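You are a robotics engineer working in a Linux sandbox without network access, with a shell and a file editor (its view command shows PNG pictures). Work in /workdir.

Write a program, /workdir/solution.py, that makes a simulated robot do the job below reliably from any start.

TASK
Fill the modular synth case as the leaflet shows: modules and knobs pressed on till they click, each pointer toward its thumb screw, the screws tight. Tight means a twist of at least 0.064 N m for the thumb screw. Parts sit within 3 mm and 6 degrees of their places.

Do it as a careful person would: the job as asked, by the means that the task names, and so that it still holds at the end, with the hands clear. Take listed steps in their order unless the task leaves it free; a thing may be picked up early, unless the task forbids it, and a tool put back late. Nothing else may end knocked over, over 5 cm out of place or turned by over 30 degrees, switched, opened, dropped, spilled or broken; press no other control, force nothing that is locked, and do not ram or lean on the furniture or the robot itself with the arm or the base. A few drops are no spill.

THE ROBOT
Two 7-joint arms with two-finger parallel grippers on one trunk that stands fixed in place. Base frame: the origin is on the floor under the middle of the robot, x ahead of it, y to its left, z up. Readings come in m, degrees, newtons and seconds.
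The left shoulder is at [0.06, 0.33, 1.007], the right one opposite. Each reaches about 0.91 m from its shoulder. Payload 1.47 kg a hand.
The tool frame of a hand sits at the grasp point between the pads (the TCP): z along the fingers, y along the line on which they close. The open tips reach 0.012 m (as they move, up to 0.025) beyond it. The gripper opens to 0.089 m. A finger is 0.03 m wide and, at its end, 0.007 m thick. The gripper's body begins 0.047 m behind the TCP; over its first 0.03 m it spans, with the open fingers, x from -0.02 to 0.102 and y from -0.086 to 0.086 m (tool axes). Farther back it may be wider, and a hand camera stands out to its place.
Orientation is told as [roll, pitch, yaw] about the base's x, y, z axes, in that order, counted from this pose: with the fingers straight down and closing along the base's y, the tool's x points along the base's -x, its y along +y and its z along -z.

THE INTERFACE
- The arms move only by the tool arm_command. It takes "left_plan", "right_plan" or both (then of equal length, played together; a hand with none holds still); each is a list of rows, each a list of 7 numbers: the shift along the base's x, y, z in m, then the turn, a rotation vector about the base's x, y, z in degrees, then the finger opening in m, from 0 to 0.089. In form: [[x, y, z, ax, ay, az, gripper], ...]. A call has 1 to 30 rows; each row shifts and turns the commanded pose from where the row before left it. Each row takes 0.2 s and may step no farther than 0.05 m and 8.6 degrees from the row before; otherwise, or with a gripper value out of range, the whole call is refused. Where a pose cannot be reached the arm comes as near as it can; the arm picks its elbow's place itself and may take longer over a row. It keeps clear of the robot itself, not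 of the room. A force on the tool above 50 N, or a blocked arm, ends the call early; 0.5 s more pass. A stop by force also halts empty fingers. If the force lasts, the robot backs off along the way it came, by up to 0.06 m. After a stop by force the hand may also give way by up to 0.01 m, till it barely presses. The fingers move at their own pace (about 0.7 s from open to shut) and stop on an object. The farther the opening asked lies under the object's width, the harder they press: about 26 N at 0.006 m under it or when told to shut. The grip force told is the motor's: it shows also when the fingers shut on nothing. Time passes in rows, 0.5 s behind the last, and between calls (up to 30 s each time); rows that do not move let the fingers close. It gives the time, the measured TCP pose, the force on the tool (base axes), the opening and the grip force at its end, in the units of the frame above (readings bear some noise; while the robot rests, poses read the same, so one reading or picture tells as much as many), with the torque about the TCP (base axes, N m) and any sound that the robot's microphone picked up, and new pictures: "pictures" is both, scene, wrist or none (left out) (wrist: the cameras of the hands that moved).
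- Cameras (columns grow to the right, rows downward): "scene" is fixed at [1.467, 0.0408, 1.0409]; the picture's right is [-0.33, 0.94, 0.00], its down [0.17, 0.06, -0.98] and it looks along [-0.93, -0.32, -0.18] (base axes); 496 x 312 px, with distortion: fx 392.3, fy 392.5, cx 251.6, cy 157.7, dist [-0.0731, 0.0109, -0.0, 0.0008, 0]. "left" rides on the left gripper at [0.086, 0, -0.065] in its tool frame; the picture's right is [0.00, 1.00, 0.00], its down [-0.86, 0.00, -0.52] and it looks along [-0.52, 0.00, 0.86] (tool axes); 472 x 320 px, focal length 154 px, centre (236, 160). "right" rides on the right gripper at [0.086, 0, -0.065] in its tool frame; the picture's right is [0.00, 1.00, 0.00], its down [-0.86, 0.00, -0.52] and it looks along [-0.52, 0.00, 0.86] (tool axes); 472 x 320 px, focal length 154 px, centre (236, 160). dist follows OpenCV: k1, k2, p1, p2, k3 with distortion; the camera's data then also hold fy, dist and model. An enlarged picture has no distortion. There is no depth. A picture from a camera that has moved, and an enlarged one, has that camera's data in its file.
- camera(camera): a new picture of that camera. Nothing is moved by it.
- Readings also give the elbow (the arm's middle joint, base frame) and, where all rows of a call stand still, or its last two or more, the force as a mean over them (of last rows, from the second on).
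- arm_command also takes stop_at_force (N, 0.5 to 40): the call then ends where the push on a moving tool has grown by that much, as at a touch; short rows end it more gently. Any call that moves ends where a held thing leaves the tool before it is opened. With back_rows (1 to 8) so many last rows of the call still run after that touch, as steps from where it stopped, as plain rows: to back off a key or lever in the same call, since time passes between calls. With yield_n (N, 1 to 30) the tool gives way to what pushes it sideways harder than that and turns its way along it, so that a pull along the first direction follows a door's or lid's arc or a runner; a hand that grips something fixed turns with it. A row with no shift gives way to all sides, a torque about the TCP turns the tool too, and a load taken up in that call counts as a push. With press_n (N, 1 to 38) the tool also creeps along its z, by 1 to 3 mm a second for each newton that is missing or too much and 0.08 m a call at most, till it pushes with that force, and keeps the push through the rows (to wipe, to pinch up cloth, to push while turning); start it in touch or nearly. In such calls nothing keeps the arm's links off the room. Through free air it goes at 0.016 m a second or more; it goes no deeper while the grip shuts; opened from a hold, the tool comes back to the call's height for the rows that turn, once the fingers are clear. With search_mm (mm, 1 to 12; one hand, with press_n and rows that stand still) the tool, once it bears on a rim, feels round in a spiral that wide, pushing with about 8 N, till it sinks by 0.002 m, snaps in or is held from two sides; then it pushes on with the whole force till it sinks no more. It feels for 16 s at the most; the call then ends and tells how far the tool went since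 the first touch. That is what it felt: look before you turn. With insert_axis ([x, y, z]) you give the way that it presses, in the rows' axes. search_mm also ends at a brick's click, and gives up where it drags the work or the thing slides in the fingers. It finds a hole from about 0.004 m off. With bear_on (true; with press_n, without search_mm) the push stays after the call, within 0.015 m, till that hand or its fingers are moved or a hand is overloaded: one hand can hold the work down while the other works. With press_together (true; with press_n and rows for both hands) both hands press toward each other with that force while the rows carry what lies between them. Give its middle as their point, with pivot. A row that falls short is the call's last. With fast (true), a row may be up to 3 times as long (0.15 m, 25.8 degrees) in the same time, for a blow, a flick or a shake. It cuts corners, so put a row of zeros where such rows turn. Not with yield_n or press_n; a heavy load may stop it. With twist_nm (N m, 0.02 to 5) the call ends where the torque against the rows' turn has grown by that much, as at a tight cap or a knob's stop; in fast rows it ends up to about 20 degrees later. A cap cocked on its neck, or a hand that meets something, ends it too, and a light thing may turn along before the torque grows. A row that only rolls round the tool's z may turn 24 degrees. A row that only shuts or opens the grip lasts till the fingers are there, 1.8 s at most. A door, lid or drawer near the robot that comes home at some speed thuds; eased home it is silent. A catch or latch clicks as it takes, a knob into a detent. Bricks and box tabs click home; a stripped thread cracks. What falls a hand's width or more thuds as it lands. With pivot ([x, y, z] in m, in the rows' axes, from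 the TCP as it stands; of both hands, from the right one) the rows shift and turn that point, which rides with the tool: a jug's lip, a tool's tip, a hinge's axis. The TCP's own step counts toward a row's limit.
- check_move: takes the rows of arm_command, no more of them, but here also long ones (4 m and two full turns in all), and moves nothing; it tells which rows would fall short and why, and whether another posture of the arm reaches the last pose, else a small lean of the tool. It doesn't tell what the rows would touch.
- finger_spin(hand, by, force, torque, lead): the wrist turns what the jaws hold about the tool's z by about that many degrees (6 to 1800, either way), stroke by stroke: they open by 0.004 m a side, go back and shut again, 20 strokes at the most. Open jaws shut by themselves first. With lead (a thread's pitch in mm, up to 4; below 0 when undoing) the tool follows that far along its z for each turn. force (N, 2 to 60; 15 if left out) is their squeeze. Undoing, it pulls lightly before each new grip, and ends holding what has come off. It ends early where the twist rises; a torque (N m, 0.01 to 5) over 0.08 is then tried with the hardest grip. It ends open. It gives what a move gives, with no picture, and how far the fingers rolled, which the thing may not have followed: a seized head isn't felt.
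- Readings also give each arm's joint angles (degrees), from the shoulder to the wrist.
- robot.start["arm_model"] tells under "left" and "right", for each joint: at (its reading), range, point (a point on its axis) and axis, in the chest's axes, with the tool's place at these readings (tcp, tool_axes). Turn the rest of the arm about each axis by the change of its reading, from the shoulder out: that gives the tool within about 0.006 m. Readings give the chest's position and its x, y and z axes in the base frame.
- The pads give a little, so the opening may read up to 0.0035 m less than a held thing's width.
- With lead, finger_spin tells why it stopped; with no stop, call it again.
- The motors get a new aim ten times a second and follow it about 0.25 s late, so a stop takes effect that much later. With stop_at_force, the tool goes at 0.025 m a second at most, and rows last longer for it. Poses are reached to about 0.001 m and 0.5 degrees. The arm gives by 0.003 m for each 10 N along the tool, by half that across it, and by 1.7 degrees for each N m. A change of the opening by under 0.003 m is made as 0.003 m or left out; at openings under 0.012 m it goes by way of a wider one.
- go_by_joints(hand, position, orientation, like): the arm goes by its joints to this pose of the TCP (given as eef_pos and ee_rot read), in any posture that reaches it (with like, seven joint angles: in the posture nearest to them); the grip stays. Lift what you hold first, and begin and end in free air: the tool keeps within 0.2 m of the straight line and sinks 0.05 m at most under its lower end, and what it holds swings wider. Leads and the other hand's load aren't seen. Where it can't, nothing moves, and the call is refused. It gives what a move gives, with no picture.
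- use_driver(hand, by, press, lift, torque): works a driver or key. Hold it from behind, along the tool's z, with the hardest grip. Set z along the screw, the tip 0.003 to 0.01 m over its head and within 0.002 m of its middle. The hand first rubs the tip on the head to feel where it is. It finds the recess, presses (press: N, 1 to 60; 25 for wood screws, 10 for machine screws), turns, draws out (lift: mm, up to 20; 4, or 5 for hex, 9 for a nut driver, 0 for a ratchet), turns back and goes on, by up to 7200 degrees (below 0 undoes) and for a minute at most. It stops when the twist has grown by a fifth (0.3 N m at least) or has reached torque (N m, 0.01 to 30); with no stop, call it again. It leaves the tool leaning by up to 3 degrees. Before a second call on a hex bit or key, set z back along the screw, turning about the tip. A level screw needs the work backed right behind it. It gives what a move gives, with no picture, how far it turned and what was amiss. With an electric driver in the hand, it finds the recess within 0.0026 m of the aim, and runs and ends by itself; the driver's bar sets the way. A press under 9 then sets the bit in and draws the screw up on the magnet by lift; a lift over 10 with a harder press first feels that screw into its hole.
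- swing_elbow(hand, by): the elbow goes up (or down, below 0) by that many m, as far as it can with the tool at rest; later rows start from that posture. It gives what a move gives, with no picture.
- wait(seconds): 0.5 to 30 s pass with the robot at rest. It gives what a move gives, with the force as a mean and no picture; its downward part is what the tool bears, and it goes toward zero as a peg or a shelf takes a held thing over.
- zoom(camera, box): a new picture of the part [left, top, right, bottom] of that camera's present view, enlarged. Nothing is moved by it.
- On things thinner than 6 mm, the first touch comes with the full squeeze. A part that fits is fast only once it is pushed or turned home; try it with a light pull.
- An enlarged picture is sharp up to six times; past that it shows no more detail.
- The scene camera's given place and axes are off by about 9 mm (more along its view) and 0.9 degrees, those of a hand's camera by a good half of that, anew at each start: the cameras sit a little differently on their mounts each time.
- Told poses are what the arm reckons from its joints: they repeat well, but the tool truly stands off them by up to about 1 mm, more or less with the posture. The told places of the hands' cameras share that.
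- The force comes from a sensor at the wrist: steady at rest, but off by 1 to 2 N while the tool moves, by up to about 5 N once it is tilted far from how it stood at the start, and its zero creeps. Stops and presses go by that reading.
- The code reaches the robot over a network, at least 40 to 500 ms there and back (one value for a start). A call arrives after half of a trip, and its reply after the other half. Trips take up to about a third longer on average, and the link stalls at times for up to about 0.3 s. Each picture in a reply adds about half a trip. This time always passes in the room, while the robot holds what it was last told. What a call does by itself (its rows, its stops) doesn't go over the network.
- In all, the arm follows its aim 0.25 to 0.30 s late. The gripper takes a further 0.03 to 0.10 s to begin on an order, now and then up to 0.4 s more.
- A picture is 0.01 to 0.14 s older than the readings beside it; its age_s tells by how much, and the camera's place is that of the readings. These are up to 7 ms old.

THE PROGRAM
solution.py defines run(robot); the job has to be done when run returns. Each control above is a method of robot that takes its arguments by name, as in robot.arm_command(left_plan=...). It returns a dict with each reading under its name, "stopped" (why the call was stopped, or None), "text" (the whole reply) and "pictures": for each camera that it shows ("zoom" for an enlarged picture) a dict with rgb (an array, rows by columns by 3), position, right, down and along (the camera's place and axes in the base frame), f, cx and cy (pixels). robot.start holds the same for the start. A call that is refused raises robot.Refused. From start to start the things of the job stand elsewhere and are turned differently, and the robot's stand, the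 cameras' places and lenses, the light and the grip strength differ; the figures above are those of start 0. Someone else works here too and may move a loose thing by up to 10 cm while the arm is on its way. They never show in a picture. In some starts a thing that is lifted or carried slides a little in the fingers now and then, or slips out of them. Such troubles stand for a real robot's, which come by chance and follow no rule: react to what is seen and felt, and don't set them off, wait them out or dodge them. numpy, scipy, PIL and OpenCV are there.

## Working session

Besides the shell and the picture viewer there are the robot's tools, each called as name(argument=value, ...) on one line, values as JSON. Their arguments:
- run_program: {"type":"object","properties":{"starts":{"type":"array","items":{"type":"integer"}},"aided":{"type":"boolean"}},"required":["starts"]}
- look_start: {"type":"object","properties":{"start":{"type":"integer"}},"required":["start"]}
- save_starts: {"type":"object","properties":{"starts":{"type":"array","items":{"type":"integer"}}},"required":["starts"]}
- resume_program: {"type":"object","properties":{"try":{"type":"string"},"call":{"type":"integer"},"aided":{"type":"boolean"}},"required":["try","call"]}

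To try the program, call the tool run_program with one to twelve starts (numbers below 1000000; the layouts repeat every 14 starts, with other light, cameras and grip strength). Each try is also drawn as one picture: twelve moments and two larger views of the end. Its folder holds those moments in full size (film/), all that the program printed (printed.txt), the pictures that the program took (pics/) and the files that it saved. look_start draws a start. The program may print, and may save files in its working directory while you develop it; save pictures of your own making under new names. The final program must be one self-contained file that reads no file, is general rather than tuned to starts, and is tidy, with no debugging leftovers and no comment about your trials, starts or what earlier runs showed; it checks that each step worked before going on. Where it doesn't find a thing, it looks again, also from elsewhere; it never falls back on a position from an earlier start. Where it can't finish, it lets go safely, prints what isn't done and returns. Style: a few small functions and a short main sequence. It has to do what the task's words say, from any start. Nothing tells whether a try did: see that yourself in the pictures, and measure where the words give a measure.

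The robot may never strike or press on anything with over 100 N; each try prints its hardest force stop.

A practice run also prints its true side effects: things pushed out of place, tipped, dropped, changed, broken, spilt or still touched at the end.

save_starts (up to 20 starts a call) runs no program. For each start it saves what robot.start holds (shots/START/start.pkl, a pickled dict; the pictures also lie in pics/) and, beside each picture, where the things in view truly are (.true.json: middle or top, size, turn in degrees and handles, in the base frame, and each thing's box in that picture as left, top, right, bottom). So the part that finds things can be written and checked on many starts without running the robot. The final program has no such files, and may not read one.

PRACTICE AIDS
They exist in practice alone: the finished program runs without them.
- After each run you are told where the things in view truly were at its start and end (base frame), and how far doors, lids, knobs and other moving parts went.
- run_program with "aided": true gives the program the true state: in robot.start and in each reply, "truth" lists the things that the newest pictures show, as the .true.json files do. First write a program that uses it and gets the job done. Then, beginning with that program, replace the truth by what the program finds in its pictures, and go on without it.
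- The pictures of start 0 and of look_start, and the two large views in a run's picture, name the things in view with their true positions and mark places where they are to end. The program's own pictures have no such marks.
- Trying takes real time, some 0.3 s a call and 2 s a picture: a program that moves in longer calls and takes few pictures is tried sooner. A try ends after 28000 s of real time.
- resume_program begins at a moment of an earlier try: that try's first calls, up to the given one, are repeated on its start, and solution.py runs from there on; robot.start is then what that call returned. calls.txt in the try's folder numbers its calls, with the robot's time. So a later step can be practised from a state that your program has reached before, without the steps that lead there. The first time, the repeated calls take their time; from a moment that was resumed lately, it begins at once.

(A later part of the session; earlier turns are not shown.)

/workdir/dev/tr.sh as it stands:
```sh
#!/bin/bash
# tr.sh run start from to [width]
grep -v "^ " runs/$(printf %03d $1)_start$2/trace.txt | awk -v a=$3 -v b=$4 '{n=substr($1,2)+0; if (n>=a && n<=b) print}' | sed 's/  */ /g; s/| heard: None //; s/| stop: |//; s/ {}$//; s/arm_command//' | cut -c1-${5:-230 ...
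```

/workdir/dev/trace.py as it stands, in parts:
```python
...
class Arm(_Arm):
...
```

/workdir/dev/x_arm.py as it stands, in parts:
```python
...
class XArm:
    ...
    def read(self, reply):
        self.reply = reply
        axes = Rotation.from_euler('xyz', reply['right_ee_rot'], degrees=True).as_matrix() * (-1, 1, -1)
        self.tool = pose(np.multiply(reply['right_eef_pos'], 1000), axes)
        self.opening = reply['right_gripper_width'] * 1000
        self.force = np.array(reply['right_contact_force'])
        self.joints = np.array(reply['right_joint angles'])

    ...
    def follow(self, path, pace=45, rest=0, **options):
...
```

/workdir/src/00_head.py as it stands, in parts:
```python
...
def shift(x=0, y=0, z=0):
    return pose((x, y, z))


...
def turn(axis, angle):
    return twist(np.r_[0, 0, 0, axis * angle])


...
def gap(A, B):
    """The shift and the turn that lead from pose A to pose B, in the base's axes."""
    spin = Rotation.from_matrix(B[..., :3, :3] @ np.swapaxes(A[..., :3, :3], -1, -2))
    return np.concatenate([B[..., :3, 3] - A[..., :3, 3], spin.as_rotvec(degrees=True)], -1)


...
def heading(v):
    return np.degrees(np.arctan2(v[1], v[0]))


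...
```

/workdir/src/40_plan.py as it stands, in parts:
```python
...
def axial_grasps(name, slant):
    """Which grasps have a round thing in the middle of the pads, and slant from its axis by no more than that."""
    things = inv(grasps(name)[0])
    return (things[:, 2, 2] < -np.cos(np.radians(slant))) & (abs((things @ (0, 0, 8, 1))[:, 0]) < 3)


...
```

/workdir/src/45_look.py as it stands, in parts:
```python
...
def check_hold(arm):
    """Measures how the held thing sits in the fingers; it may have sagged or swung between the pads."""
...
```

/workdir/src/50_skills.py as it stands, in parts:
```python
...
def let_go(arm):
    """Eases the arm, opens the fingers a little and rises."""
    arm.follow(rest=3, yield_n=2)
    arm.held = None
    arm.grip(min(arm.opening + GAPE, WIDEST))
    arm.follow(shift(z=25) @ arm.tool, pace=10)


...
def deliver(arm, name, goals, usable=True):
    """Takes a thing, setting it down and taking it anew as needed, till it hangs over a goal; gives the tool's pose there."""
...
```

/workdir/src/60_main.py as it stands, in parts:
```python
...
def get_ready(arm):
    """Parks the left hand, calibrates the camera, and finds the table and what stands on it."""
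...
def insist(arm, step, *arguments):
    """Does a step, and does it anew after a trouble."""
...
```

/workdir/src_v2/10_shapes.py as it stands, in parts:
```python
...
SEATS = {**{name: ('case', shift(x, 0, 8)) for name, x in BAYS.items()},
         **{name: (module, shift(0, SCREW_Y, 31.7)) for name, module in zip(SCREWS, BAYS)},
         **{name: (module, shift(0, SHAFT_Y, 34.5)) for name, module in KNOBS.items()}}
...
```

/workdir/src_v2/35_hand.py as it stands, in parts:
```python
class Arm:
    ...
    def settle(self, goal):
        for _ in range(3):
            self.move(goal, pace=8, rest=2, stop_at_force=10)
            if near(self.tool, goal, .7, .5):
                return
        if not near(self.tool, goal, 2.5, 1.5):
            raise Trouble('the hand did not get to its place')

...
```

```bash
cd /workdir && for s in 0 1 3 5 6 8; do grep -B1 "finger_spin" runs/020_start$s/trace.txt | grep "touch" | sed 's/  */ /g' | sed 's/.*heard: None//' | cut -c1-200 | sed "s/^/$s /"; done; grep -m2 "finger_spin" runs/020_start5/trace.txt | cut -c1-700
```

```text
0  F [0.0, 0.0, 0.2] T [0.01, 0.01, 0.01] p [0.7099, -0.1237, 0.801] w 0.016 q [7.8, 54.2, 16.5, 65.0, -15.1, 62.3, -2.9] {}
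0  F [-0.9, 0.4, 0.5] T [-0.04, -0.03, 0.01] p [0.734, -0.1687, 0.7992] w 0.016 q [12.0, 56.9, 2.6, 58.6, -2.0, 64.4, 4.6] {'the right tool went since the first touch': [0.0007, 0.0011, -0.0059]}
0  F [-0.1, 0.1, 0.1] T [-0.01, -0.03, 0.0] p [0.7525, -0.2099, 0.8013] w 0.016 q [8.6, 59.4, 3.0, 53.9, -3.6, 66.2, -16.2] {}
1  F [0.2, 0.4, 1.1] T [-0.09, -0.03, -0.01] p [0.7564, -0.2214, 0.8016] w 0.016 q [4.7, 61.2, 8.8, 50.9, -8.1, 68.3, 7.2] {}
1  F [-0.2, -0.1, 0.9] T [0.0, -0.03, 0.01] p [0.7055, -0.226, 0.8018] w 0.016 q [6.7, 47.0, 3.5, 75.6, -2.5, 57.9, 6.2] {}
1  F [0.7, 0.0, 0.5] T [0.04, -0.01, -0.01] p [0.6597, -0.23, 0.8014] w 0.016 q [7.5, 37.1, 2.3, 93.1, -1.2, 49.4, 5.7] {}
3  F [1.5, 0.6, 0.9] T [-0.07, 0.07, -0.01] p [0.615, -0.0689, 0.8015] w 0.016 q [9.8, 39.6, 19.2, 91.3, -15.9, 51.2, 5.0] {'the right tool went since the first touch': [0.001, 0.0, -0.0036]}
3  F [1.0, 1.5, -3.8] T [-0.06, 0.12, 0.0] p [0.6658, -0.0676, 0.8015] w 0.016 q [19.8, 47.9, 5.4, 74.4, -4.8, 57.6, -3.5] {}
5  F [0.5, 0.0, 1.2] T [0.04, 0.05, 0.02] p [0.7444, -0.1726, 0.8016] w 0.0158 q [11.9, 60.7, 2.4, 51.1, -2.5, 68.6, -10.1] {}
5  F [0.1, 0.2, 0.8] T [0.0, 0.02, 0.02] p [0.7388, -0.2225, 0.8018] w 0.0158 q [6.9, 55.0, 3.7, 61.5, -3.4, 63.5, 1.8] {}
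5  F [0.0, 0.6, 0.7] T [-0.06, 0.0, 0.0] p [0.7328, -0.2681, 0.8027] w 0.0158 q [3.6, 51.6, 2.6, 67.6, -2.3, 60.8, -1.8] {}
6  F [1.9, 0.3, -3.0] T [0.04, 0.01, -0.01] p [0.7515, -0.2047, 0.8021] w 0.0161 q [6.0, 60.3, 9.0, 52.4, -8.7, 67.7, 1.5] {}
[262 t539]   * finger_spin {'hand': 'right', 'by': 1800, 'lead': 0.7, 'torque': 0.1} | stop:  | heard: None F [0.5, 0.5, -0.1] T [-0.07, 0.08, 0.01] p [0.7461, -0.1719, 0.8] w 0.0248 q [22.8, 63.5, -22.3, 49.2, 21.6, 70.8, 162.2] {'fingers rolled': 1080.0, 'strokes': 7}
[263 t615]   * finger_spin {'hand': 'right', 'by': 1800, 'lead': 0.7, 'torque': 0.1} | stop: the twist at the wrist rose to the torque asked for | heard: None F [0.7, 0.0, -0.3] T [0.01, 0.1, 0.0] p [0.7458, -0.1719, 0.798] w 0.0248 q [18.6, 62.7, -12.5, 49.0, 12.1, 70.0, 106.6] {'fingers rolled': 1029.0, 'strokes': 8}
```

```bash
cd /workdir && sed -n 255,264p runs/020_start5/calls.txt | cut -c1-200; dev/tr.sh 20 5 250 262 200; cat dev/x_arm.py | head -30; cat build.sh
```

```text
255 471.7 s zoom
256 473.5 s arm_command
257 473.7 s zoom
258 474.0 s zoom
259 475.5 s arm_command
260 476.8 s arm_command
261 478.6 s arm_command
262 539.1 s finger_spin
263 615.4 s finger_spin
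264 616.7 s arm_command
[255 t472] fit 96 screw 1 held 0.90 [ 747.6 -171.4 806.2] d [ 1. 0.4 0.8 0.1 -0.2 -0.8]
[257 t474] fit 97 oscillator 0.96 [ 689.2 -165.1 763.6] d [-1. -0.4 0.1 -0. 0. 0.2]
[258 t474] fit 98 screw 1 held 0.89 [ 746.1 -171.5 795.6] d [ 0. 0. 0. 0.1 -0.1 -0.3]
[261 t479] *  {'stop_at_force': 3} | stop: stopped in row 6 : touch F [0.5, 0.0, 1.2] T [0.04, 0.05, 0.02] p [0.7444, -0.1726, 0.8016] w 0.0158 q [11.9, 60.7, 2.4, 51.1, -2.5, 68.6, -10.1]
[262 t539] * finger_spin {'hand': 'right', 'by': 1800, 'lead': 0.7, 'torque': 0.1} | stop: F [0.5, 0.5, -0.1] T [-0.07, 0.08, 0.01] p [0.7461, -0.1719, 0.8] w 0.0248 q [22.8, 63.5, -22.3, 49.2, 21.6, 


import pickle, time
MOUNT = pose((86, 0, -65), Rotation.from_matrix(np.transpose([Y, (-.8556, 0, -.5176), (-.5176, 0, .8556)])).as_matrix())
np.set_printoptions(precision=2, suppress=True, linewidth=200)


class XArm:
    def __init__(self, robot):
        self.robot = robot
        self.linkage = Linkage(robot.start if 'arm_model' in robot.start else pickle.load(open('/workdir/shots/4/start.pkl', 'rb')))
        self.read(robot.start)
        self.asked = self.opening if self.opening > 80 else 0
        self.log = []
        self.truth = robot.start.get('truth')

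    def read(self, reply):
        self.reply = reply
        axes = Rotation.from_euler('xyz', reply['right_ee_rot'], degrees=True).as_matrix() * (-1, 1, -1)
        self.tool = pose(np.multiply(reply['right_eef_pos'], 1000), axes)
        self.opening = reply['right_gripper_width'] * 1000
        self.force = np.array(reply['right_contact_force'])
        self.joints = np.array(reply['right_joint angles'])

    def do(self, control, **arguments):
        reply = getattr(self.robot, control)(**arguments)
        if 'right_eef_pos' in reply:
            self.read(reply)
        if reply.get('truth'):
            self.truth = reply['truth']
#!/bin/bash
# usage: build.sh extra files...
cat src/*.py "$@" > solution.py
```

```bash
cd /workdir && sed -n 30,80p dev/x_arm.py; cat > dev/e11.py <<'EOF'

class XArm(Arm):
    def __init__(s, robot):
        s.robot, s.sounds, s.asked, s.held = robot, '', 0, None
        s.read(robot.start)
np.set_printoptions(precision=1, suppress=True, linewidth=200)
def run(robot):
    arm = XArm(robot); top = arm.tool; goal = shift(z=-24) @ top
    def tell(tag, r):
        print(' ', tag, 'STOP' * bool(r['stopped']), gap(goal, arm.tool)[[0, 1, 2, 5]], r['right_contact_force'], r['right_torque'][2], r.get('heard') or '', end=';')
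    def pull(tag):
        A = arm.tool
        r = arm.follow(shift(z=5) @ A, pace=1, stop_at_force=3); tell(tag, r)
        return r['stopped']
    for dx, dy, force, angle in [(0, 0, 0, 90), (0, 0, 5, 30), (0, 0, 5, 90), (1, 0, 5, 90), (-1, 0, 5, 90), (0, 1, 5, 90), (0, -1, 5, 90), (1.6, 0, 5, 90), (-1.6, 0, 5, 90), (0, 1.6, 5, 90), (0, -1.6, 5, 90)]:
        print('\n', dx, dy, force, angle, end='')
        arm.follow(shift(dx, dy, -12) @ top, pace=8, rest=2)
        tell('touch', arm.follow(shift(dx, dy) @ goal, pace=5, rest=2, stop_at_force=3))
        tell('turn', arm.follow(arm.tool @ turn(Z, angle), **(dict(press_n=force) if force else {})))
        if pull('pull'):
            for _ in range(3):
                arm.follow(shift(z=.2) @ arm.tool @ turn(Z, -60))
                if not pull('un'): break
        arm.follow(shift(z=6) @ arm.tool, pace=1, stop_at_force=6)
        if gap(goal, arm.tool)[2] < 9: print('stuck'); return
        arm.follow(shift(z=-12) @ top)
EOF
./build.sh dev/e11.py
```

```text
            self.truth = reply['truth']
        return reply

    def show(self, tag, full=False):
        r = self.reply
        extra = {k: str(v)[:110] for k, v in r.items() if not k.startswith(('right', 'left', 'chest', 'stopped in')) and k not in ('text', 'pictures', 'truth', 'clock') and v}
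        print(tag, 't', r['clock'], self.tool[:3, 3].round(1), r['right_ee_rot'], 'F', self.force, 'T', r['right_torque'], 'w', round(self.opening, 1), r['right_grip_force'], 'q', self.joints.round(0), extra)
        if full:
            print('   |', ' / '.join(l for l in r['text'].split('\n') if not l.startswith(('left', 'right_', 'chest', 'truth', 'right j', 'clock')))[:900])

    def follow(self, path, pace=45, rest=0, **options):
        rows = []
        for A, B in zip([self.tool, *path], path):
            d = gap(A, B)
            n = int(max(norm(d[:3]) / pace, norm(d[3:]) / 8)) + 1
            rows += [[*(d / n / (1000, 1000, 1000, 1, 1, 1)).tolist(), self.asked / 1000]] * n
        rows += [[0] * 6 + [self.asked / 1000]] * rest
        for i in range(0, len(rows), 30):
            reply = self.do('arm_command', right_plan=rows[i:i + 30], **options)
            if reply['stopped']:
                break
        return reply

    def go(self, T, **k):
        return self.follow([T], **k)

    def by(self, x=0, y=0, z=0, **k):
        return self.go(shift(x, y, z) @ self.tool, **k)

    def settle(self, T):
        self.go(T, rest=2)
        if not near(self.tool, T, .4, .3):
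            self.go(T, rest=2)

    def travel(self, T):
        q, ok = self.linkage.solve(T[None])
        if not ok[0]:
            print('UNREACHABLE', T[:3, 3])
            raise Trouble
        n = int(abs(q[0] - self.joints).max() / 6) + 2
        P = self.linkage.forward(self.joints + np.linspace(0, 1, n + 1)[1:, None] * (q[0] - self.joints))[0]
        P[:, 2, 3] = np.maximum(P[:, 2, 3], min(T[2, 3], self.tool[2, 3]))
        self.follow([*P[:-1], T])

    def grip(self, opening):
        self.asked = opening
        return self.do('arm_command', right_plan=[[0] * 6 + [opening / 1000]])

    def park_left(self):
        d = (np.array([.35, .4, 1.1]) - self.robot.start['left_eef_pos']) / 12
        self.do('arm_command', left_plan=[[*d.tolist(), 0, 0, 0, .089]] * 12)
```

resume_program(try="020_start5", call=260)

```text
start 5: the program ran to its end; ended at 682 s after 106 calls; force stops 0; side effects: module screw2 is still touched; picture: runs/021_start5/film.png
truly, at the start (base frame, m): modular synth case middle [0.702, -0.209, 0.752], turned -97.0 degrees; oscillator module middle [0.558, -0.258, 0.756], turned 178.0 degrees; noise module middle [0.906, -0.16, 0.75], turned 165.0 degrees; filter module middle [0.457, -0.199, 0.756], turned -157.0 degrees; thumb screw middle [0.438, -0.4, 0.738], turned 27.0 degrees; thumb screw middle [0.47, -0.304, 0.738], turned -146.0 degrees; thumb screw middle [0.729, -0.389, 0.738], turned 85.0 degrees; blue knob middle [0.49, -0.42, 0.738], turned 94.0 degrees; red knob middle [0.573, -0.455, 0.738], turned 151.0 degrees; screw block middle [0.525, -0.372, 0.738], turned 180.0 degrees; modular synth leaflet middle [0.69, -0.584, 0.863], turned 180.0 degrees
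truly, at the end (base frame, m): modular synth case middle [0.684, -0.21, 0.752], turned -97.0 degrees; oscillator module middle [0.69, -0.164, 0.764], turned -97.0 degrees; noise module middle [0.684, -0.215, 0.765], turned -97.0 degrees; filter module middle [0.678, -0.26, 0.764], turned -97.0 degrees; thumb screw middle [0.489, -0.373, 0.748], turned 89.0 degrees; thumb screw middle [0.744, -0.171, 0.784], turned 123.0 degrees; thumb screw middle [0.525, -0.373, 0.748], turned 89.0 degrees; blue knob middle [0.49, -0.42, 0.738], turned 94.0 degrees; red knob middle [0.573, -0.455, 0.738], turned 151.0 degrees; screw block middle [0.525, -0.372, 0.738], turned 180.0 degrees; scrap tray middle [1.025, -0.375, 0.742], turned 180.0 degrees; thumb nut middle [1.118, -0.249, 0.842], turned 180.0 degrees; modular synth leaflet middle [0.69, -0.584, 0.863], turned 180.0 degrees; valve middle [1.17, -0.249, 0.791], turned 180.0 degrees
5.1 -90.2] [-0.4, 1.8, 4.8] 0.02 ;  pull STOP [  1.    1.9   5.1 -90.2] [3.0, 1.6, 0.2] -0.01 ;  un STOP [ -0.1   0.8   5.1 -29.8] [0.8, 1.3, 0.5] 0.02 ;  un  [-0.4  0.  10.1 29.9] [0.7, -0.1, -0.1] 0.01 ;
 1 0 5 90  touch STOP [0.3 0.1 5.3 0.1] [0.5, 0.0, 0.1] 0.01 ;  turn  [  0.9   1.8   4.9 -90.1] [-2.0, 2.0, 3.6] 0.01 ;  pull STOP [  0.9   1.8   4.9 -90.2] [-0.9, 2.3, 0.5] -0.01 ;  un STOP [  0.    0.5   5.1 -30.3] [-1.9, 2.1, 1.1] -0.01 ;  un  [ 1.  -0.4 10.3 29.6] [0.4, 0.4, -0.4] 0.0 ;
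 -1 0 5 90  touch STOP [-0.1 -0.3  5.1 -0.1] [1.0, 0.0, 0.7] 0.01 ;  turn  [  0.6   2.2   4.6 -90.2] [-1.1, 1.1, 5.5] 0.02 ;  pull STOP [  0.5   2.1   4.7 -90.2] [3.4, 1.6, 0.3] 0.01 ;  un STOP [ -0.5   0.7   5.  -29.9] [0.4, 1.8, -0.2] 0.02 ;  un  [-0.3 -0.1  9.7 29.9] [0.3, -0.1, 0.1] 0.0 ;
 0 1 5 90  touch STOP [ 0.5  0.5  4.9 -0.3] [0.7, 0.1, 0.4] -0.01 ;  turn  [  1.    2.    4.5 -90.1] [0.4, 2.8, 4.4] 0.02 ;  pull STOP [  0.9   2.    4.5 -90.1] [3.3, 2.2, 0.4] 0.01 ;  un STOP [  0.4   1.2   4.6 -30.1] [0.8, 2.1, 0.2] 0.02 ;  un  [ 0.2  0.2  9.8 29.5] [0.3, 0.2, -0.6] 0.0 ;
 0 -1 5 90  touch STOP [-0.2 -1.1  7.9  0.2] [0.5, 0.3, 0.3] 0.01 ;  turn  [  1.6  -0.4   8.  -90.3] [1.4, 0.0, 3.9] 0.02 ;  pull  [ -0.1  -1.4   8.1 -90. ] [0.5, 0.4, 0.8] 0.01 ;
 1.6 0 5 90  touch STOP [0.7 0.6 4.5 0.2] [0.5, 0.3, 0.1] 0.01 ;  turn  [  1.3   1.9   4.4 -89.7] [-1.2, 0.5, 4.2] 0.02 ;  pull STOP [  1.3   1.9   4.4 -89.7] [0.2, 0.4, 0.4] 0.01 ;  un STOP [  0.7   1.    4.4 -30. ] [-0.1, 0.1, -0.8] 0.01 ;  un  [ 1.   0.9  9.8 29.9] [0.3, 0.2, -0.1] 0.0 ;
 -1.6 0 5 90  touch STOP [-1.6  0.1  7.8 -0.2] [-0.1, 0.6, 0.3] 0.01 ;  turn  [  0.7   1.8   4.3 -90. ] [3.4, 2.4, 4.4] 0.02 ;  pull STOP [  0.7   1.9   4.3 -90.2] [2.5, 1.7, 0.6] 0.0 ;  un STOP [  0.1   1.1   4.4 -30.6] [3.7, 2.4, 0.4] 0.03 ;  un STOP [-0.7 -0.5  6.9 29.6] [1.9, 0.5, -0.1] 0.0 ;  un  [-1.7  0.2 12.3 89.7] [0.3, -0.1, -0.4] 0.01 ;
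 0 1.6 5 90  touch STOP [ 0.2  0.8  4.3 -0.1] [0.6, -0.1, 0.2] 0.02 ;  turn  [  1.    2.2   4.2 -90.1] [0.1, 2.3, 3.3] 0.02 ;  pull STOP [  0.9   2.2   4.2 -90.1] [2.7, 1.8, -0.1] 0.01 ;  un STOP [ -0.1   1.4   4.1 -30.2] [-0.1, 0.9, -0.6] 0.01 ;  un  [ 0.4  0.6  9.1 29.7] [0.5, 0.1, -0.3] 0.01 ;
 0 -1.6 5 90  touch STOP [ 0.2 -1.3  8.   0.1] [0.4, 0.1, 0.1] 0.01 ;  turn  [  1.1   1.5   4.  -89.7] [1.1, 3.2, 4.1] 0.03 ;  pull STOP [  1.1   1.5   4.  -89.8] [0.5, 1.0, 0.3] 0.01 ;  un STOP [  0.5   0.6   4.3 -29.9] [-0.2, -0.7, -1.0] 0.02 ;  un  [ 1.6  1.7  9.1 30.3] [0.0, 0.8, -0.3] 0.0 ;
```

```bash
cd /workdir && head -5 runs/021_start5/printed.txt | cut -c1-500
```

```text
 0 0 0 90  touch STOP [ 0.5 -0.4  5.3  0. ] [0.7, -0.1, 0.8] 0.0 ;  turn  [  1.1   1.6   5.1 -90.1] [2.6, 4.1, -0.7] 0.02 ;  pull STOP [  1.1   1.6   5.1 -90.2] [3.2, 2.9, -1.0] 0.03 ;  un STOP [ -0.2   0.6   5.5 -30.2] [0.4, 1.0, 0.5] -0.01 ;  un  [ 0.3 -0.5 10.  30.1] [0.4, -0.1, 0.0] -0.01 ;
 0 0 5 30  touch STOP [ 0.2 -0.1  5.3 -0.1] [1.0, 0.0, 0.8] 0.03 ;  turn  [  0.    0.6   5.5 -29.8] [-1.4, -0.4, 4.8] 0.01 ;  pull STOP [  0.    0.6   5.5 -29.7] [1.5, 0.7, 1.0] 0.0 ;  un  [-0.2  0.  10.9 29.9] [0.7, 0.0, 0.0] 0.0 ;
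 0 0 5 90  touch STOP [ 0.4 -0.3  5.3 -0.2] [1.0, 0.4, 0.1] 0.02 ;  turn  [  1.    2.    5.1 -90.2] [-0.4, 1.8, 4.8] 0.02 ;  pull STOP [  1.    1.9   5.1 -90.2] [3.0, 1.6, 0.2] -0.01 ;  un STOP [ -0.1   0.8   5.1 -29.8] [0.8, 1.3, 0.5] 0.02 ;  un  [-0.4  0.  10.1 29.9] [0.7, -0.1, -0.1] 0.01 ;
 1 0 5 90  touch STOP [0.3 0.1 5.3 0.1] [0.5, 0.0, 0.1] 0.01 ;  turn  [  0.9   1.8   4.9 -90.1] [-2.0, 2.0, 3.6] 0.01 ;  pull STOP [  0.9   1.8   4.9 -90.2] [-0.9, 2.3, 0.5] -0.01 ;  un STOP [  0.    0.5   5.1 -30.3] [-1.9, 2.1, 1.1] -0.01 ;  un  [ 1.  -0.4 10.3 29.6] [0.4, 0.4, -0.4] 0.0 ;
```

```bash
cd /workdir && dev/tr.sh 20 0 425 472 210 | grep -v "fit\|locate"; grep -n "snap" runs/020_start0/trace.txt | sed 's/  */ /g' | cut -c1-260
```

```text
[437 t1240] *  {'twist_nm': 0.09} | stop: stopped in row 3 : the torque grew by the amount asked F [-0.8, 0.6, -0.3] T [0.0, -0.05, 0.0] p [0.7327, -0.1682, 0.7971] w 0.016 q [10.4, 57.0, 5.6, 59.0, -5.3, 64.3,
[437 t1240] let_go q [10. 57. 6. 59. -5. 64. 8.]
[438 t1242] *  {'yield_n': 2} | stop: F [-0.7, 0.4, -0.2] T [-0.01, -0.05, 0.0] p [0.7327, -0.1682, 0.7971] w 0.016 q [10.4, 56.9, 5.6, 59.0, -5.3, 64.3, 8.2]
[440 t1244] check_seat blue knob q [10. 55. 6. 58. -5. 67. 8.]
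[453 t1264] *  {'twist_nm': 0.06} | stop: stopped in row 3 : the torque grew by the amount asked | heard: pop F [-0.4, 0.1, -0.4] T [-0.02, -0.02, 0.02] p [0.6766, -0.1396, 0.7994] w 0.0199 q [11.4, 45.3, 8.1, 
[453 t1264] let_go q [11. 45. 8. 80. -7. 56. 2.]
[454 t1266] *  {'yield_n': 2} | stop: F [-0.4, 0.2, -0.3] T [-0.03, -0.02, 0.01] p [0.6767, -0.1397, 0.7994] w 0.0199 q [11.4, 45.3, 8.1, 79.5, -7.1, 55.9, 1.7]
[455 t1267] *  {}  heard: snap F [-0.3, 0.2, -0.4] T [-0.03, -0.02, 0.02] p [0.6767, -0.1397, 0.7994] w 0.0293 q [11.4, 45.3, 8.1, 79.5, -7.1, 55.9, 1.7]
[456 t1269] check_seat blue knob q [11. 43. 8. 79. -7. 59. 2.]
[468 t1288] *  {'stop_at_force': 8} | stop: stopped in row 7 : touch F [-1.0, 0.4, -0.5] T [-0.06, -0.03, 0.01] p [0.7187, -0.2261, 0.7996] w 0.0196 q [5.2, 49.7, 5.7, 71.7, -4.8, 58.6, -2.0]
[469 t1289] let_go q [ 5. 50. 6. 72. -5. 59. -2.]
[470 t1290] *  {'yield_n': 2} | stop: F [-0.4, 0.3, -0.5] T [-0.06, -0.03, 0.0] p [0.7188, -0.2261, 0.7996] w 0.0196 q [5.2, 49.7, 5.7, 71.6, -4.8, 58.7, -2.0]
45:[27 t45] snap_on oscillator q [ 38. -8. 1. 113. -0. 65. 0.]
56:[47 t110] * arm_command {'stop_at_force': 25} | stop: stopped in row 7 : touch | heard: snap F [-1.2, -0.3, 0.3] T [-0.06, -0.03, 0.02] p [0.7207, -0.1677, 0.7973] w 0.012 q [8.5, 53.7, 8.9, 65.2, -8.3, 61.6, -99.5] {}
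63:[55 t122] snap_on noise q [ 22. 25. -8. 104. 6. 36. -4.]
75:[77 t168] snap_on noise q [ 14. 74. -18. 46. 9. 17. 14.]
96:[121 t249] * arm_command {'stop_at_force': 25} | stop: stopped in row 8 : touch | heard: snap F [-1.4, 0.1, -1.1] T [-0.06, 0.08, 0.01] p [0.7436, -0.2113, 0.7967] w 0.012 q [14.4, 55.8, -5.5, 61.5, -0.2, 61.5, -105.8] {}
103:[129 t264] snap_on filter q [ 31. 30. -24. 99. 18. 40. -12.]
114:[152 t308] * arm_command {'stop_at_force': 25} | stop: stopped in row 8 : touch | heard: snap F [-0.8, 0.3, -1.0] T [-0.05, 0.09, 0.0] p [0.7649, -0.2532, 0.7969] w 0.012 q [6.9, 63.1, -1.7, 47.7, 1.9, 69.2, -112.0] {}
243:[368 t1119] snap_on blue knob q [ 7. 28. 3. 101. -2. 37. 2.]
254:[392 t1163] * arm_command {'stop_at_force': 25} | stop: stopped in row 8 : touch | heard: snap F [-1.0, -0.2, 2.1] T [-0.04, 0.02, 0.04] p [0.679, -0.1394, 0.7955] w 0.0196 q [26.8, 45.7, -13.3, 80.5, 11.6, 54.0, 14.6] {}
261:[400 t1174] snap_on red knob q [ 28. 17. -11. 116. 5. 32. -3.]
273:[421 t1215] * arm_command {'stop_at_force': 25} | stop: stopped in row 8 : touch | heard: snap F [2.5, 0.8, -1.4] T [0.07, -0.17, 0.0] p [0.721, -0.2253, 0.796] w 0.0196 q [5.1, 49.2, 6.1, 73.5, -6.5, 56.0, 1.5] {}
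292:[455 t1267] * arm_command {} | stop: | heard: snap F [-0.3, 0.2, -0.4] T [-0.03, -0.02, 0.02] p [0.6767, -0.1397, 0.7994] w 0.0293 q [11.4, 45.3, 8.1, 79.5, -7.1, 55.9, 1.7] {}
```

```bash
cd /workdir && sed -n 449,453p runs/020_start0/calls.txt; dev/tr.sh 20 0 383 399 200; cat > dev/e11.py <<'EOF'

class XArm(Arm):
    def __init__(s, robot):
        s.robot, s.sounds, s.asked, s.held = robot, '', 0, None
        s.read(robot.start)
np.set_printoptions(precision=1, suppress=True, linewidth=200)
def run(robot):
    arm = XArm(robot); A = arm.tool
    def tell(tag, r):
        print(tag, 'STOP' * bool(r['stopped']), gap(A, arm.tool)[[0, 1, 2, 5]], r['right_contact_force'], r['right_torque'][2], r.get('heard') or '', [(t['yaw'], t['centre']) for t in r.get('truth', []) if t['name'] == 'blue knob'])
    tell('rest', arm.follow(rest=2, pictures='wrist'))
    for a in (2, 4, 6.5):
        tell('turn', arm.follow(A @ turn(Z, -a), pace=1, rest=2, pictures='wrist'))
    tell('press', arm.follow(shift(z=-20) @ arm.tool, pace=4, stop_at_force=25, pictures='wrist'))
    tell('pull', arm.follow(shift(z=15) @ arm.tool, pace=1, stop_at_force=6, pictures='wrist'))
    for k in range(8):
        tell('pull', arm.follow(shift(z=1) @ arm.tool, rest=1))
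    tell('press', arm.follow(shift(z=-20) @ arm.tool, pace=4, stop_at_force=25, pictures='wrist'))
    let_go(arm)
    tell('rest', arm.follow(rest=2, pictures='wrist'))
EOF
./build.sh dev/e11.py
```

```text
449 1260.7 s arm_command
450 1261.9 s arm_command
451 1263.3 s arm_command
452 1264.5 s arm_command
453 1266.0 s arm_command
[384 t1151] fit 125 blue knob held 0.95 [ 677.8 -139.9 812.9] d [-0. 0.1 -0.5 0. 0.1 0.1]
[388 t1156] fit 126 oscillator 0.92 [ 660.2 -147.4 763.1] d [-0.1 0.7 0.2 0. 0. -0.3]
[389 t1156] fit 127 blue knob held 0.93 [ 675.9 -140.6 804.6] d [-0. -0. -0. -0. 0.1 0.2]
[391 t1160] *  {'stop_at_force': 3} | stop: stopped in row 6 : touch F [2.3, 0.4, -1.8] T [0.04, -0.05, 0.02] p [0.677, -0.1394, 0.8026] w 0.0199 q [27.0, 45.0, -13.6, 80.5, 11.7, 55.3, 14.7]
[392 t1163] *  {'stop_at_force': 25} | stop: stopped in row 8 : touch | heard: snap F [-1.0, -0.2, 2.1] T [-0.04, 0.02, 0.04] p [0.679, -0.1394, 0.7955] w 0.0196 q [26.8, 45.7, -13.3, 80.5, 11.6, 54.0
[392 t1163] let_go q [ 27. 46. -13. 80. 12. 54. 15.]
[393 t1164] *  {'yield_n': 2} | stop: F [-0.7, -0.1, 2.2] T [-0.03, 0.01, 0.05] p [0.679, -0.1394, 0.7955] w 0.0196 q [26.8, 45.7, -13.3, 80.5, 11.6, 54.0, 14.6]
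[395 t1167] check_seat blue knob q [ 27. 44. -14. 80. 11. 57. 15.]
[395 t1167] locate case q [ 27. 44. -14. 80. 11. 57. 15.]
[398 t1171] fit 128 case 0.96 [ 681.2 -188.6 751.2] d [ 0. -0.1 0.1 -0. -0. -0.1]
```

resume_program(try="020_start0", call=452, aided=true)

```text
start 0: the program ran to its end; ended at 1070 s after 19 calls; force stops 0; side effects: none; picture: runs/022_start0/film.png
truly, at the start (base frame, m): modular synth case middle [0.758, -0.198, 0.752], turned -63.0 degrees; oscillator module middle [0.587, -0.245, 0.756], turned -178.0 degrees; noise module middle [0.921, -0.282, 0.756], turned 174.0 degrees; filter module middle [0.479, -0.23, 0.756], turned -155.0 degrees; thumb screw middle [0.628, -0.421, 0.738], turned -29.0 degrees; thumb screw middle [0.679, -0.392, 0.738], turned 66.0 degrees; thumb screw middle [0.578, -0.42, 0.738], turned 106.0 degrees; blue knob middle [0.499, -0.454, 0.738], turned 6.0 degrees; red knob middle [0.422, -0.411, 0.738], turned -91.0 degrees; screw block middle [0.525, -0.372, 0.738], turned 180.0 degrees; modular synth leaflet middle [0.693, -0.582, 0.863], turned -180.0 degrees
truly, at the end (base frame, m): modular synth case middle [0.681, -0.189, 0.752], turned -64.0 degrees; oscillator module middle [0.661, -0.148, 0.764], turned -64.0 degrees; noise module middle [0.684, -0.193, 0.766], turned -63.0 degrees; filter module middle [0.703, -0.234, 0.764], turned -63.0 degrees; thumb screw middle [0.803, -0.289, 0.738], turned 79.0 degrees; thumb screw middle [0.766, -0.152, 0.74], turned 52.0 degrees; thumb screw middle [0.754, -0.21, 0.773], turned 120.0 degrees; blue knob middle [0.676, -0.14, 0.782], turned -60.0 degrees; red knob middle [0.719, -0.226, 0.781], turned -62.0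 degrees; screw block middle [0.523, -0.373, 0.738], turned 180.0 degrees; scrap tray middle [1.025, -0.375, 0.742], turned 180.0 degrees; modular synth leaflet middle [0.693, -0.582, 0.863], turned -180.0 degrees
rest  [0.1 0.  0.  0. ] [-0.4, 0.2, -0.2] 0.02  [(-65.0, [0.678, -0.14, 0.781])]
turn  [ 0.1 -0.1  0.   1.9] [-0.5, 0.3, 0.1] 0.02  [(-63.0, [0.678, -0.14, 0.781])]
turn  [ 0.1 -0.1  0.   4.3] [-0.6, 0.1, -0.3] 0.03  [(-60.0, [0.678, -0.14, 0.781])]
turn  [ 0.2 -0.1  0.   6.3] [-0.4, 0.1, 0.1] 0.01  [(-58.0, [0.678, -0.14, 0.781])]
press  [ 2.3  0.3 -3.6  6.4] [-10.6, -3.0, 22.0] 0.06 snap [(-59.0, [0.678, -0.14, 0.78])]
pull  [ 2.1  0.  -3.4  6.4] [2.1, -0.2, 2.2] 0.08  [(-59.0, [0.678, -0.14, 0.781])]
pull  [ 2.1  0.  -3.4  6.4] [4.0, 0.7, 0.2] 0.08  [(-59.0, [0.678, -0.14, 0.781])]
pull  [ 2.   0.  -3.4  6.4] [4.9, 1.0, 0.1] 0.07  [(-59.0, [0.678, -0.14, 0.781])]
pull  [ 2.   0.  -3.4  6.4] [5.9, 1.4, 0.1] 0.08  [(-59.0, [0.678, -0.14, 0.781])]
pull  [ 2.   0.  -3.4  6.4] [6.7, 1.7, 0.0] 0.08  [(-59.0, [0.678, -0.14, 0.781])]
pull  [ 0.8 -0.3 -3.1  6.4] [5.7, 1.2, 0.0] 0.11  [(-58.0, [0.677, -0.14, 0.781])]
pull  [ 0.6 -0.3 -3.   6.5] [5.1, 2.0, 0.0] 0.11  [(-58.0, [0.677, -0.14, 0.781])]
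pull  [ 0.1 -0.3  2.1  6.3] [0.0, 0.5, 0.2] 0.03 pop [(-58.0, [0.676, -0.14, 0.786])]
pull  [ 0.  -0.3  2.4  6.3] [-0.2, 0.2, -0.4] 0.02  [(-58.0, [0.676, -0.14, 0.786])]
press  [ 1.7  0.  -3.3  6.3] [-9.9, -3.0, 19.0] 0.02  [(-60.0, [0.677, -0.14, 0.782])]
rest  [-3.8 -1.6 17.4  6.3] [-0.5, 0.3, -0.2] 0.01  [(-60.0, [0.676, -0.14, 0.782])]
```

```bash
cd /workdir && cat > dev/e12.py <<'EOF'

np.set_printoptions(precision=1, suppress=True, linewidth=200)
def run(robot):
    arm = Arm(robot); get_ready(arm); insist(arm, mount, 'oscillator')
    name = 'blue knob'; base, seat = SEATS[name]
    goal = deliver(arm, name, [(base, seat)], axial_grasps(name, 45))
    print('tilt', np.degrees(np.arccos(-goal[2, 2])).round(), 'y dir vs radial', (heading(goal[:3, 1]) - heading(goal[:3, 3] - arm.linkage.shoulder)).round(), goal[:3, 3])
    def tell(tag, r, look=True):
        if look:
            try: check_hold(arm)
            except Trouble: print('BAD', end='')
        print(' ', tag, 'STOP' * bool(r['stopped']), gap(arm.places[base] @ seat, arm.tool @ inv(arm.grasp))[[0, 1, 2, 5]], np.array(r['right_contact_force']), r['right_torque'][2], r.get('heard') or '', end=';')
    for mode in 'ABCDABCD':
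        print('\n' + mode, end='')
        check_hold(arm); goal = arm.places[base] @ seat @ arm.grasp
        arm.settle(shift(z=16) @ goal)
        tell('touch', arm.follow(goal, pace=5, rest=2, stop_at_force=3))
        if mode == 'A': r = arm.follow(shift(z=-40) @ arm.tool, pace=4, stop_at_force=25)
        if mode == 'B': r = arm.follow(shift(z=-40) @ arm.tool, pace=4, stop_at_force=25, yield_n=2)
        if mode == 'C': r = arm.follow(rest=10, press_n=25, yield_n=2, insert_axis=[0, 0, -1])
        if mode == 'D': r = arm.follow(rest=2, press_n=25, search_mm=3, insert_axis=[0, 0, -1])
        tell('press', r)
        r = arm.follow(rest=3, yield_n=2); tell('ease', r)
        r = arm.follow(shift(z=25) @ arm.tool, pace=2, stop_at_force=20); tell('pull', r, False)
        if r['stopped']: return
EOF
./build.sh dev/e12.py
```

```text
(no output)
```

run_program(starts=[0,5,3])

```text
start 0: the program crashed; ended at 131 s after 58 calls; force stops 0; side effects: none; picture: runs/023_start0/film.png
truly, at the start (base frame, m): modular synth case middle [0.758, -0.198, 0.752], turned -63.0 degrees; oscillator module middle [0.587, -0.245, 0.756], turned -178.0 degrees; noise module middle [0.921, -0.282, 0.756], turned 174.0 degrees; filter module middle [0.479, -0.23, 0.756], turned -155.0 degrees; thumb screw middle [0.628, -0.421, 0.738], turned -29.0 degrees; thumb screw middle [0.679, -0.392, 0.738], turned 66.0 degrees; thumb screw middle [0.578, -0.42, 0.738], turned 106.0 degrees; blue knob middle [0.499, -0.454, 0.738], turned 6.0 degrees; red knob middle [0.422, -0.411, 0.738], turned -91.0 degrees; screw block middle [0.525, -0.372, 0.738], turned 180.0 degrees; modular synth leaflet middle [0.693, -0.582, 0.863], turned -180.0 degrees
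truly, at the end (base frame, m): modular synth case middle [0.758, -0.198, 0.752], turned -63.0 degrees; oscillator module middle [0.738, -0.157, 0.764], turned -62.0 degrees; noise module middle [0.921, -0.282, 0.756], turned 174.0 degrees; filter module middle [0.479, -0.23, 0.756], turned -155.0 degrees; thumb screw middle [0.628, -0.421, 0.738], turned -29.0 degrees; thumb screw middle [0.679, -0.392, 0.738], turned 66.0 degrees; thumb screw middle [0.578, -0.42, 0.738], turned 106.0 degrees; blue knob middle [0.499, -0.454, 0.738], turned 6.0 degrees; red knob middle [0.422, -0.411, 0.738], turned -91.0 degrees; screw block middle [0.525, -0.372, 0.738], turned 180.0 degrees; modular synth leaflet middle [0.693, -0.582, 0.863], turned -180.0 degrees
Traceback (most recent call last):
  File "solution.py", line 1252, in run
    goal = deliver(arm, name, [(base, seat)], axial_grasps(name, 45))
  File "solution.py", line 1082, in deliver
    raise Trouble(f'no grasp takes the {name} there')
<run_path>.Trouble: no grasp takes the blue knob there

start 5: the program crashed; ended at 193 s after 108 calls; force stops 0; side effects: module knob blue is still touched; picture: runs/023_start5/film.png
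truly, at the start (base frame, m): modular synth case middle [0.702, -0.209, 0.752], turned -97.0 degrees; oscillator module middle [0.558, -0.258, 0.756], turned 178.0 degrees; noise module middle [0.906, -0.16, 0.75], turned 165.0 degrees; filter module middle [0.457, -0.199, 0.756], turned -157.0 degrees; thumb screw middle [0.438, -0.4, 0.738], turned 27.0 degrees; thumb screw middle [0.47, -0.304, 0.738], turned -146.0 degrees; thumb screw middle [0.729, -0.389, 0.738], turned 85.0 degrees; blue knob middle [0.49, -0.42, 0.738], turned 94.0 degrees; red knob middle [0.573, -0.455, 0.738], turned 151.0 degrees; screw block middle [0.525, -0.372, 0.738], turned 180.0 degrees; modular synth leaflet middle [0.69, -0.584, 0.863], turned 180.0 degrees
truly, at the end (base frame, m): modular synth case middle [0.703, -0.209, 0.752], turned -98.0 degrees; oscillator module middle [0.709, -0.163, 0.765], turned -98.0 degrees; noise module middle [0.906, -0.16, 0.75], turned 165.0 degrees; filter module middle [0.457, -0.199, 0.756], turned -157.0 degrees; thumb screw middle [0.438, -0.4, 0.738], turned 27.0 degrees; thumb screw middle [0.47, -0.304, 0.738], turned -146.0 degrees; thumb screw middle [0.729, -0.389, 0.738], turned 85.0 degrees; blue knob middle [0.715, -0.169, 0.8], turned -42.0 degrees; red knob middle [0.573, -0.455, 0.738], turned 151.0 degrees; screw block middle [0.525, -0.372, 0.738], turned 180.0 degrees; scrap tray middle [1.025, -0.375, 0.742], turned 180.0 degrees; modular synth leaflet middle [0.69, -0.584, 0.863], turned 180.0 degrees; thumb nut middle [1.118, -0.249, 0.842], turned 180.0 degrees
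tilt 1.0 y dir vs radial -18.0 [ 725.5 -166.9  800.1]

A  touch STOP [ 0.1 -0.2  1.6  0.5] [ 0.1 -0.2  1.3] 0.0 ;  press STOP [ 0.2 -0.2  0.4 -1.2] [-0.8 -0.1  0.9] 0.0 snap;  ease  [ 0.2 -0.1  0.4 -0.3] [-1.4  0.1 -0.5] 0.0 ;  pull  [-0.3 -0.4 26.4 -0.3] [0.7 0.  0.5] 0.01 pop;
B  touch STOP [ 0.3 -0.9 13.7 -0.9] [0.4 0.3 0.6] 0.0 ;  press STOP [ 2.5 -3.   9.9 -0.9] [-0.1 -0.4  0.9] 0.01 ;  ease  [ 2.6 -4.6 10.7 -0.6] [-0.3  0.1  0.6] 0.0 ;  pull  [ 2.6 -4.5 35.7 -0.6] [-0.3 -0.1  0.2] 0.0 ;
C  touch STOP [-0.1 -1.6  7.6 89.9] [ 0.  -1.6  0.7] 0.02 ;  press  [ 0.3 -1.3  7.2 90.1] [-1.4 -0.8 23.9] 0.03 ;  ease  [ 0.4 -0.3  7.5 90.1] [-1.2 -0.7 23.8] 0.03 ;  pull  [-6.9 -1.6 11.5 90.2] [-0.3  0.   0. ] 0.0 ;
DTraceback (most recent call last):
  File "<frozen runpy>", line 203, in _run_module_as_main
  File "<frozen runpy>", line 88, in _run_code
  File "solution.py", line 1262, in run
    arm.settle(shift(z=16) @ goal)
    ~~~~~~~~~~^^^^^^^^^^^^^^^^^^^^
  File "solution.py", line 626, in settle
    raise Trouble('the hand did not get to its place')
<run_path>.Trouble: the hand did not get to its place

start 3: the program crashed; ended at 164 s after 121 calls; force stops 0; side effects: none; picture: runs/023_start3/film.png
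truly, at the start (base frame, m): modular synth case middle [0.741, -0.107, 0.752], turned 2.0 degrees; oscillator module middle [0.569, -0.068, 0.756], turned -177.0 degrees; noise module middle [0.71, -0.235, 0.75], turned 87.0 degrees; filter module middle [0.489, -0.065, 0.756], turned -176.0 degrees; thumb screw middle [0.832, -0.312, 0.738], turned -153.0 degrees; thumb screw middle [0.56, -0.341, 0.738], turned -165.0 degrees; thumb screw middle [0.471, -0.328, 0.738], turned -176.0 degrees; blue knob middle [0.441, -0.37, 0.738], turned 97.0 degrees; red knob middle [0.722, -0.298, 0.738], turned 63.0 degrees; modular synth leaflet middle [0.69, -0.484, 0.863], turned 180.0 degrees; screw block middle [0.525, -0.272, 0.738], turned 180.0 degrees
truly, at the end (base frame, m): modular synth case middle [0.741, -0.107, 0.752], turned 2.0 degrees; oscillator module middle [0.569, -0.068, 0.756], turned -177.0 degrees; noise module middle [0.71, -0.235, 0.75], turned 87.0 degrees; filter module middle [0.489, -0.065, 0.756], turned -176.0 degrees; thumb screw middle [0.832, -0.312, 0.738], turned -153.0 degrees; thumb screw middle [0.56, -0.341, 0.738], turned -165.0 degrees; thumb screw middle [0.471, -0.328, 0.738], turned -176.0 degrees; blue knob middle [0.441, -0.37, 0.738], turned 97.0 degrees; red knob middle [0.722, -0.298, 0.738], turned 63.0 degrees; screw block middle [0.525, -0.272, 0.738], turned 180.0 degrees
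Traceback (most recent call last):
  File "solution.py", line 1250, in run
    arm = Arm(robot); get_ready(arm); insist(arm, mount, 'oscillator')
                                      ~~~~~~^^^^^^^^^^^^^^^^^^^^^^^^^^
  File "solution.py", line 1227, in insist
    raise last
  File "solution.py", line 1224, in insist
    return step(arm, *arguments)
  File "solution.py", line 1233, in mount
    (fasten if name in SCREWS else snap_on)(arm, name)
    ~~~~~~~~~~~~~~~~~~~~~~~~~~~~~~~~~~~~~~~^^^^^^^^^^^
  File "solution.py", line 1119, in snap_on
    locate(arm, 'case')
    ~~~~~~^^^^^^^^^^^^^
  File "solution.py", line 979, in locate
    if not confirm(arm, name, guesses(arm, name), .7):
           ~~~~~~~^^^^^^^^^^^^^^^^^^^^^^^^^^^^^^^^^^^
  File "solution.py", line 944, in confirm
    for T in guesses:
             ^^^^^^^
  File "solution.py", line 962, in guesses
    views, found = survey(arm), []
                   ~~~~~~^^^^^
  File "solution.py", line 814, in survey
    arm.travel(shift(*arm.linkage.shoulder) @ turn(Z, azimuth) @ shift(radius, 0, 55) @ lean(0, tilt))
    ~~~~~~~~~~^^^^^^^^^^^^^^^^^^^^^^^^^^^^^^^^^^^^^^^^^^^^^^^^^^^^^^^^^^^^^^^^^^^^^^^^^^^^^^^^^^^^^^^^
  File "solution.py", line 655, in travel
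    path = self.route(goal, end)
  File "solution.py", line 650, in route
    raise Trouble('there is no free way')
<run_path>.Trouble: there is no free way
```

View /workdir/runs/023_start3/film.png

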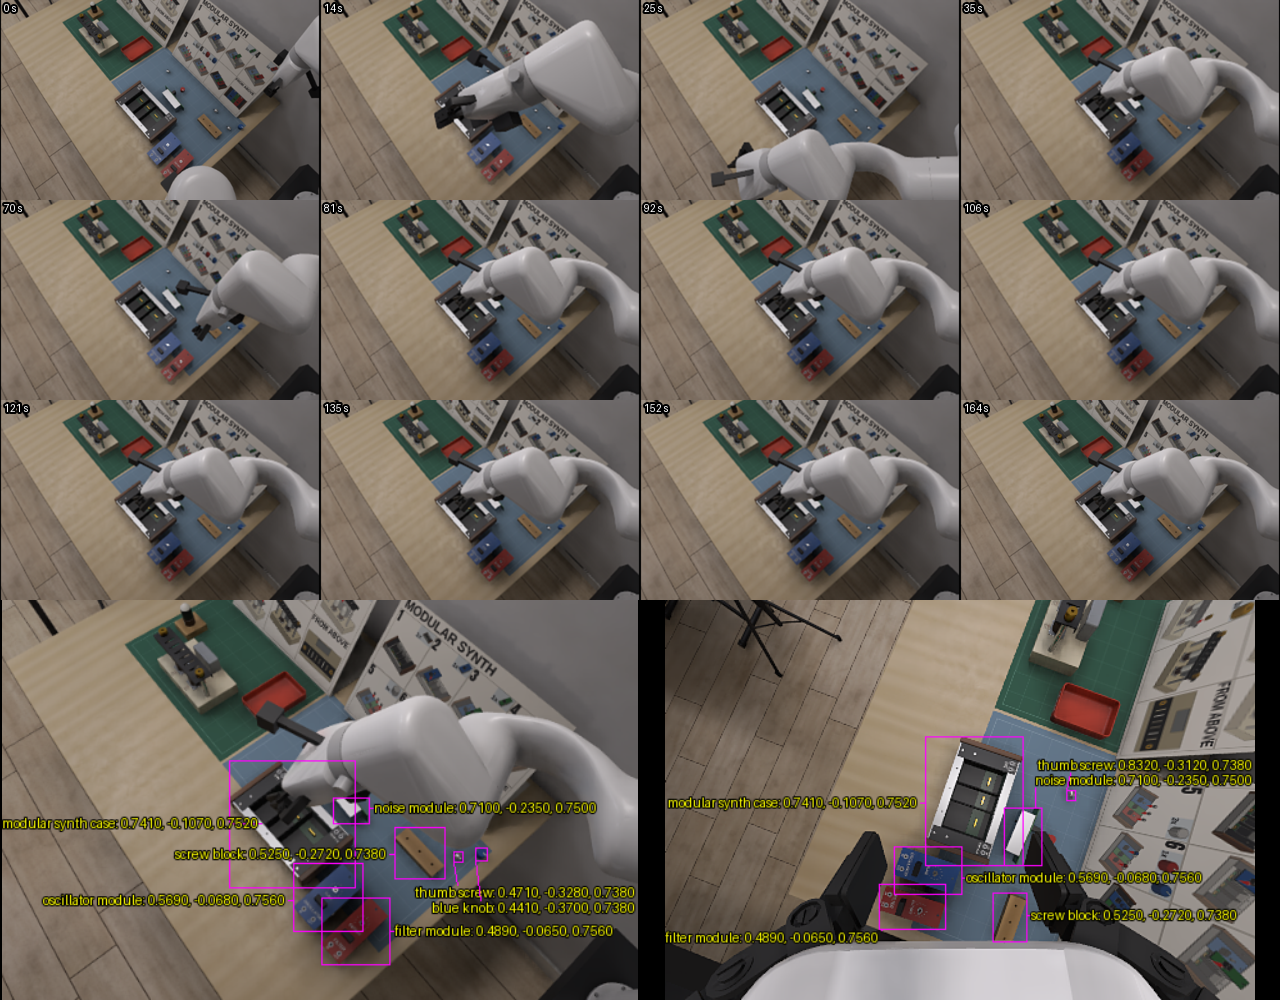

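```bash
cd /workdir && awk '{printf "%s:%s ", $1, substr($4,1,4)}' runs/023_start3/calls.txt | cut -c1-1300; ls runs/023_start3/pics | grep png | tr '\n' ' ' | sed 's/_zoom.png//g'
```

```text
1:arm_ 2:arm_ 3:arm_ 4:arm_ 5:go_b 6:arm_ 7:zoom 8:zoom 9:arm_ 10:arm_ 11:zoom 12:arm_ 13:arm_ 14:zoom 15:zoom 16:arm_ 17:zoom 18:zoom 19:arm_ 20:zoom 21:arm_ 22:zoom 23:arm_ 24:zoom 25:arm_ 26:zoom 27:zoom 28:arm_ 29:zoom 30:zoom 31:arm_ 32:zoom 33:zoom 34:arm_ 35:zoom 36:arm_ 37:zoom 38:arm_ 39:arm_ 40:arm_ 41:arm_ 42:arm_ 43:zoom 44:zoom 45:arm_ 46:zoom 47:zoom 48:arm_ 49:zoom 50:arm_ 51:zoom 52:arm_ 53:arm_ 54:arm_ 55:arm_ 56:arm_ 57:zoom 58:zoom 59:arm_ 60:zoom 61:zoom 62:arm_ 63:zoom 64:arm_ 65:zoom 66:arm_ 67:arm_ 68:arm_ 69:arm_ 70:arm_ 71:zoom 72:zoom 73:arm_ 74:zoom 75:zoom 76:arm_ 77:zoom 78:arm_ 79:zoom 80:arm_ 81:arm_ 82:arm_ 83:arm_ 84:arm_ 85:zoom 86:zoom 87:arm_ 88:zoom 89:zoom 90:arm_ 91:zoom 92:arm_ 93:zoom 94:arm_ 95:arm_ 96:arm_ 97:arm_ 98:arm_ 99:zoom 100:zoom 101:arm_ 102:zoom 103:zoom 104:arm_ 105:zoom 106:arm_ 107:zoom 108:arm_ 109:arm_ 110:arm_ 111:arm_ 112:arm_ 113:zoom 114:zoom 115:arm_ 116:zoom 117:zoom 118:arm_ 119:zoom 120:arm_ 121:zoom 
000_left.png 000_right.png 000_scene.png 010 011 014 018 019 022 023 025 028 030 033 034 037 038 040 041 043 046 053 054 057 058 060 063 070 071 073 074 076 079 086 087 089 090 092 095 102 103 105 106 108 111 117 118 121 122 124 126 133 134 136 137 140 142 
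```

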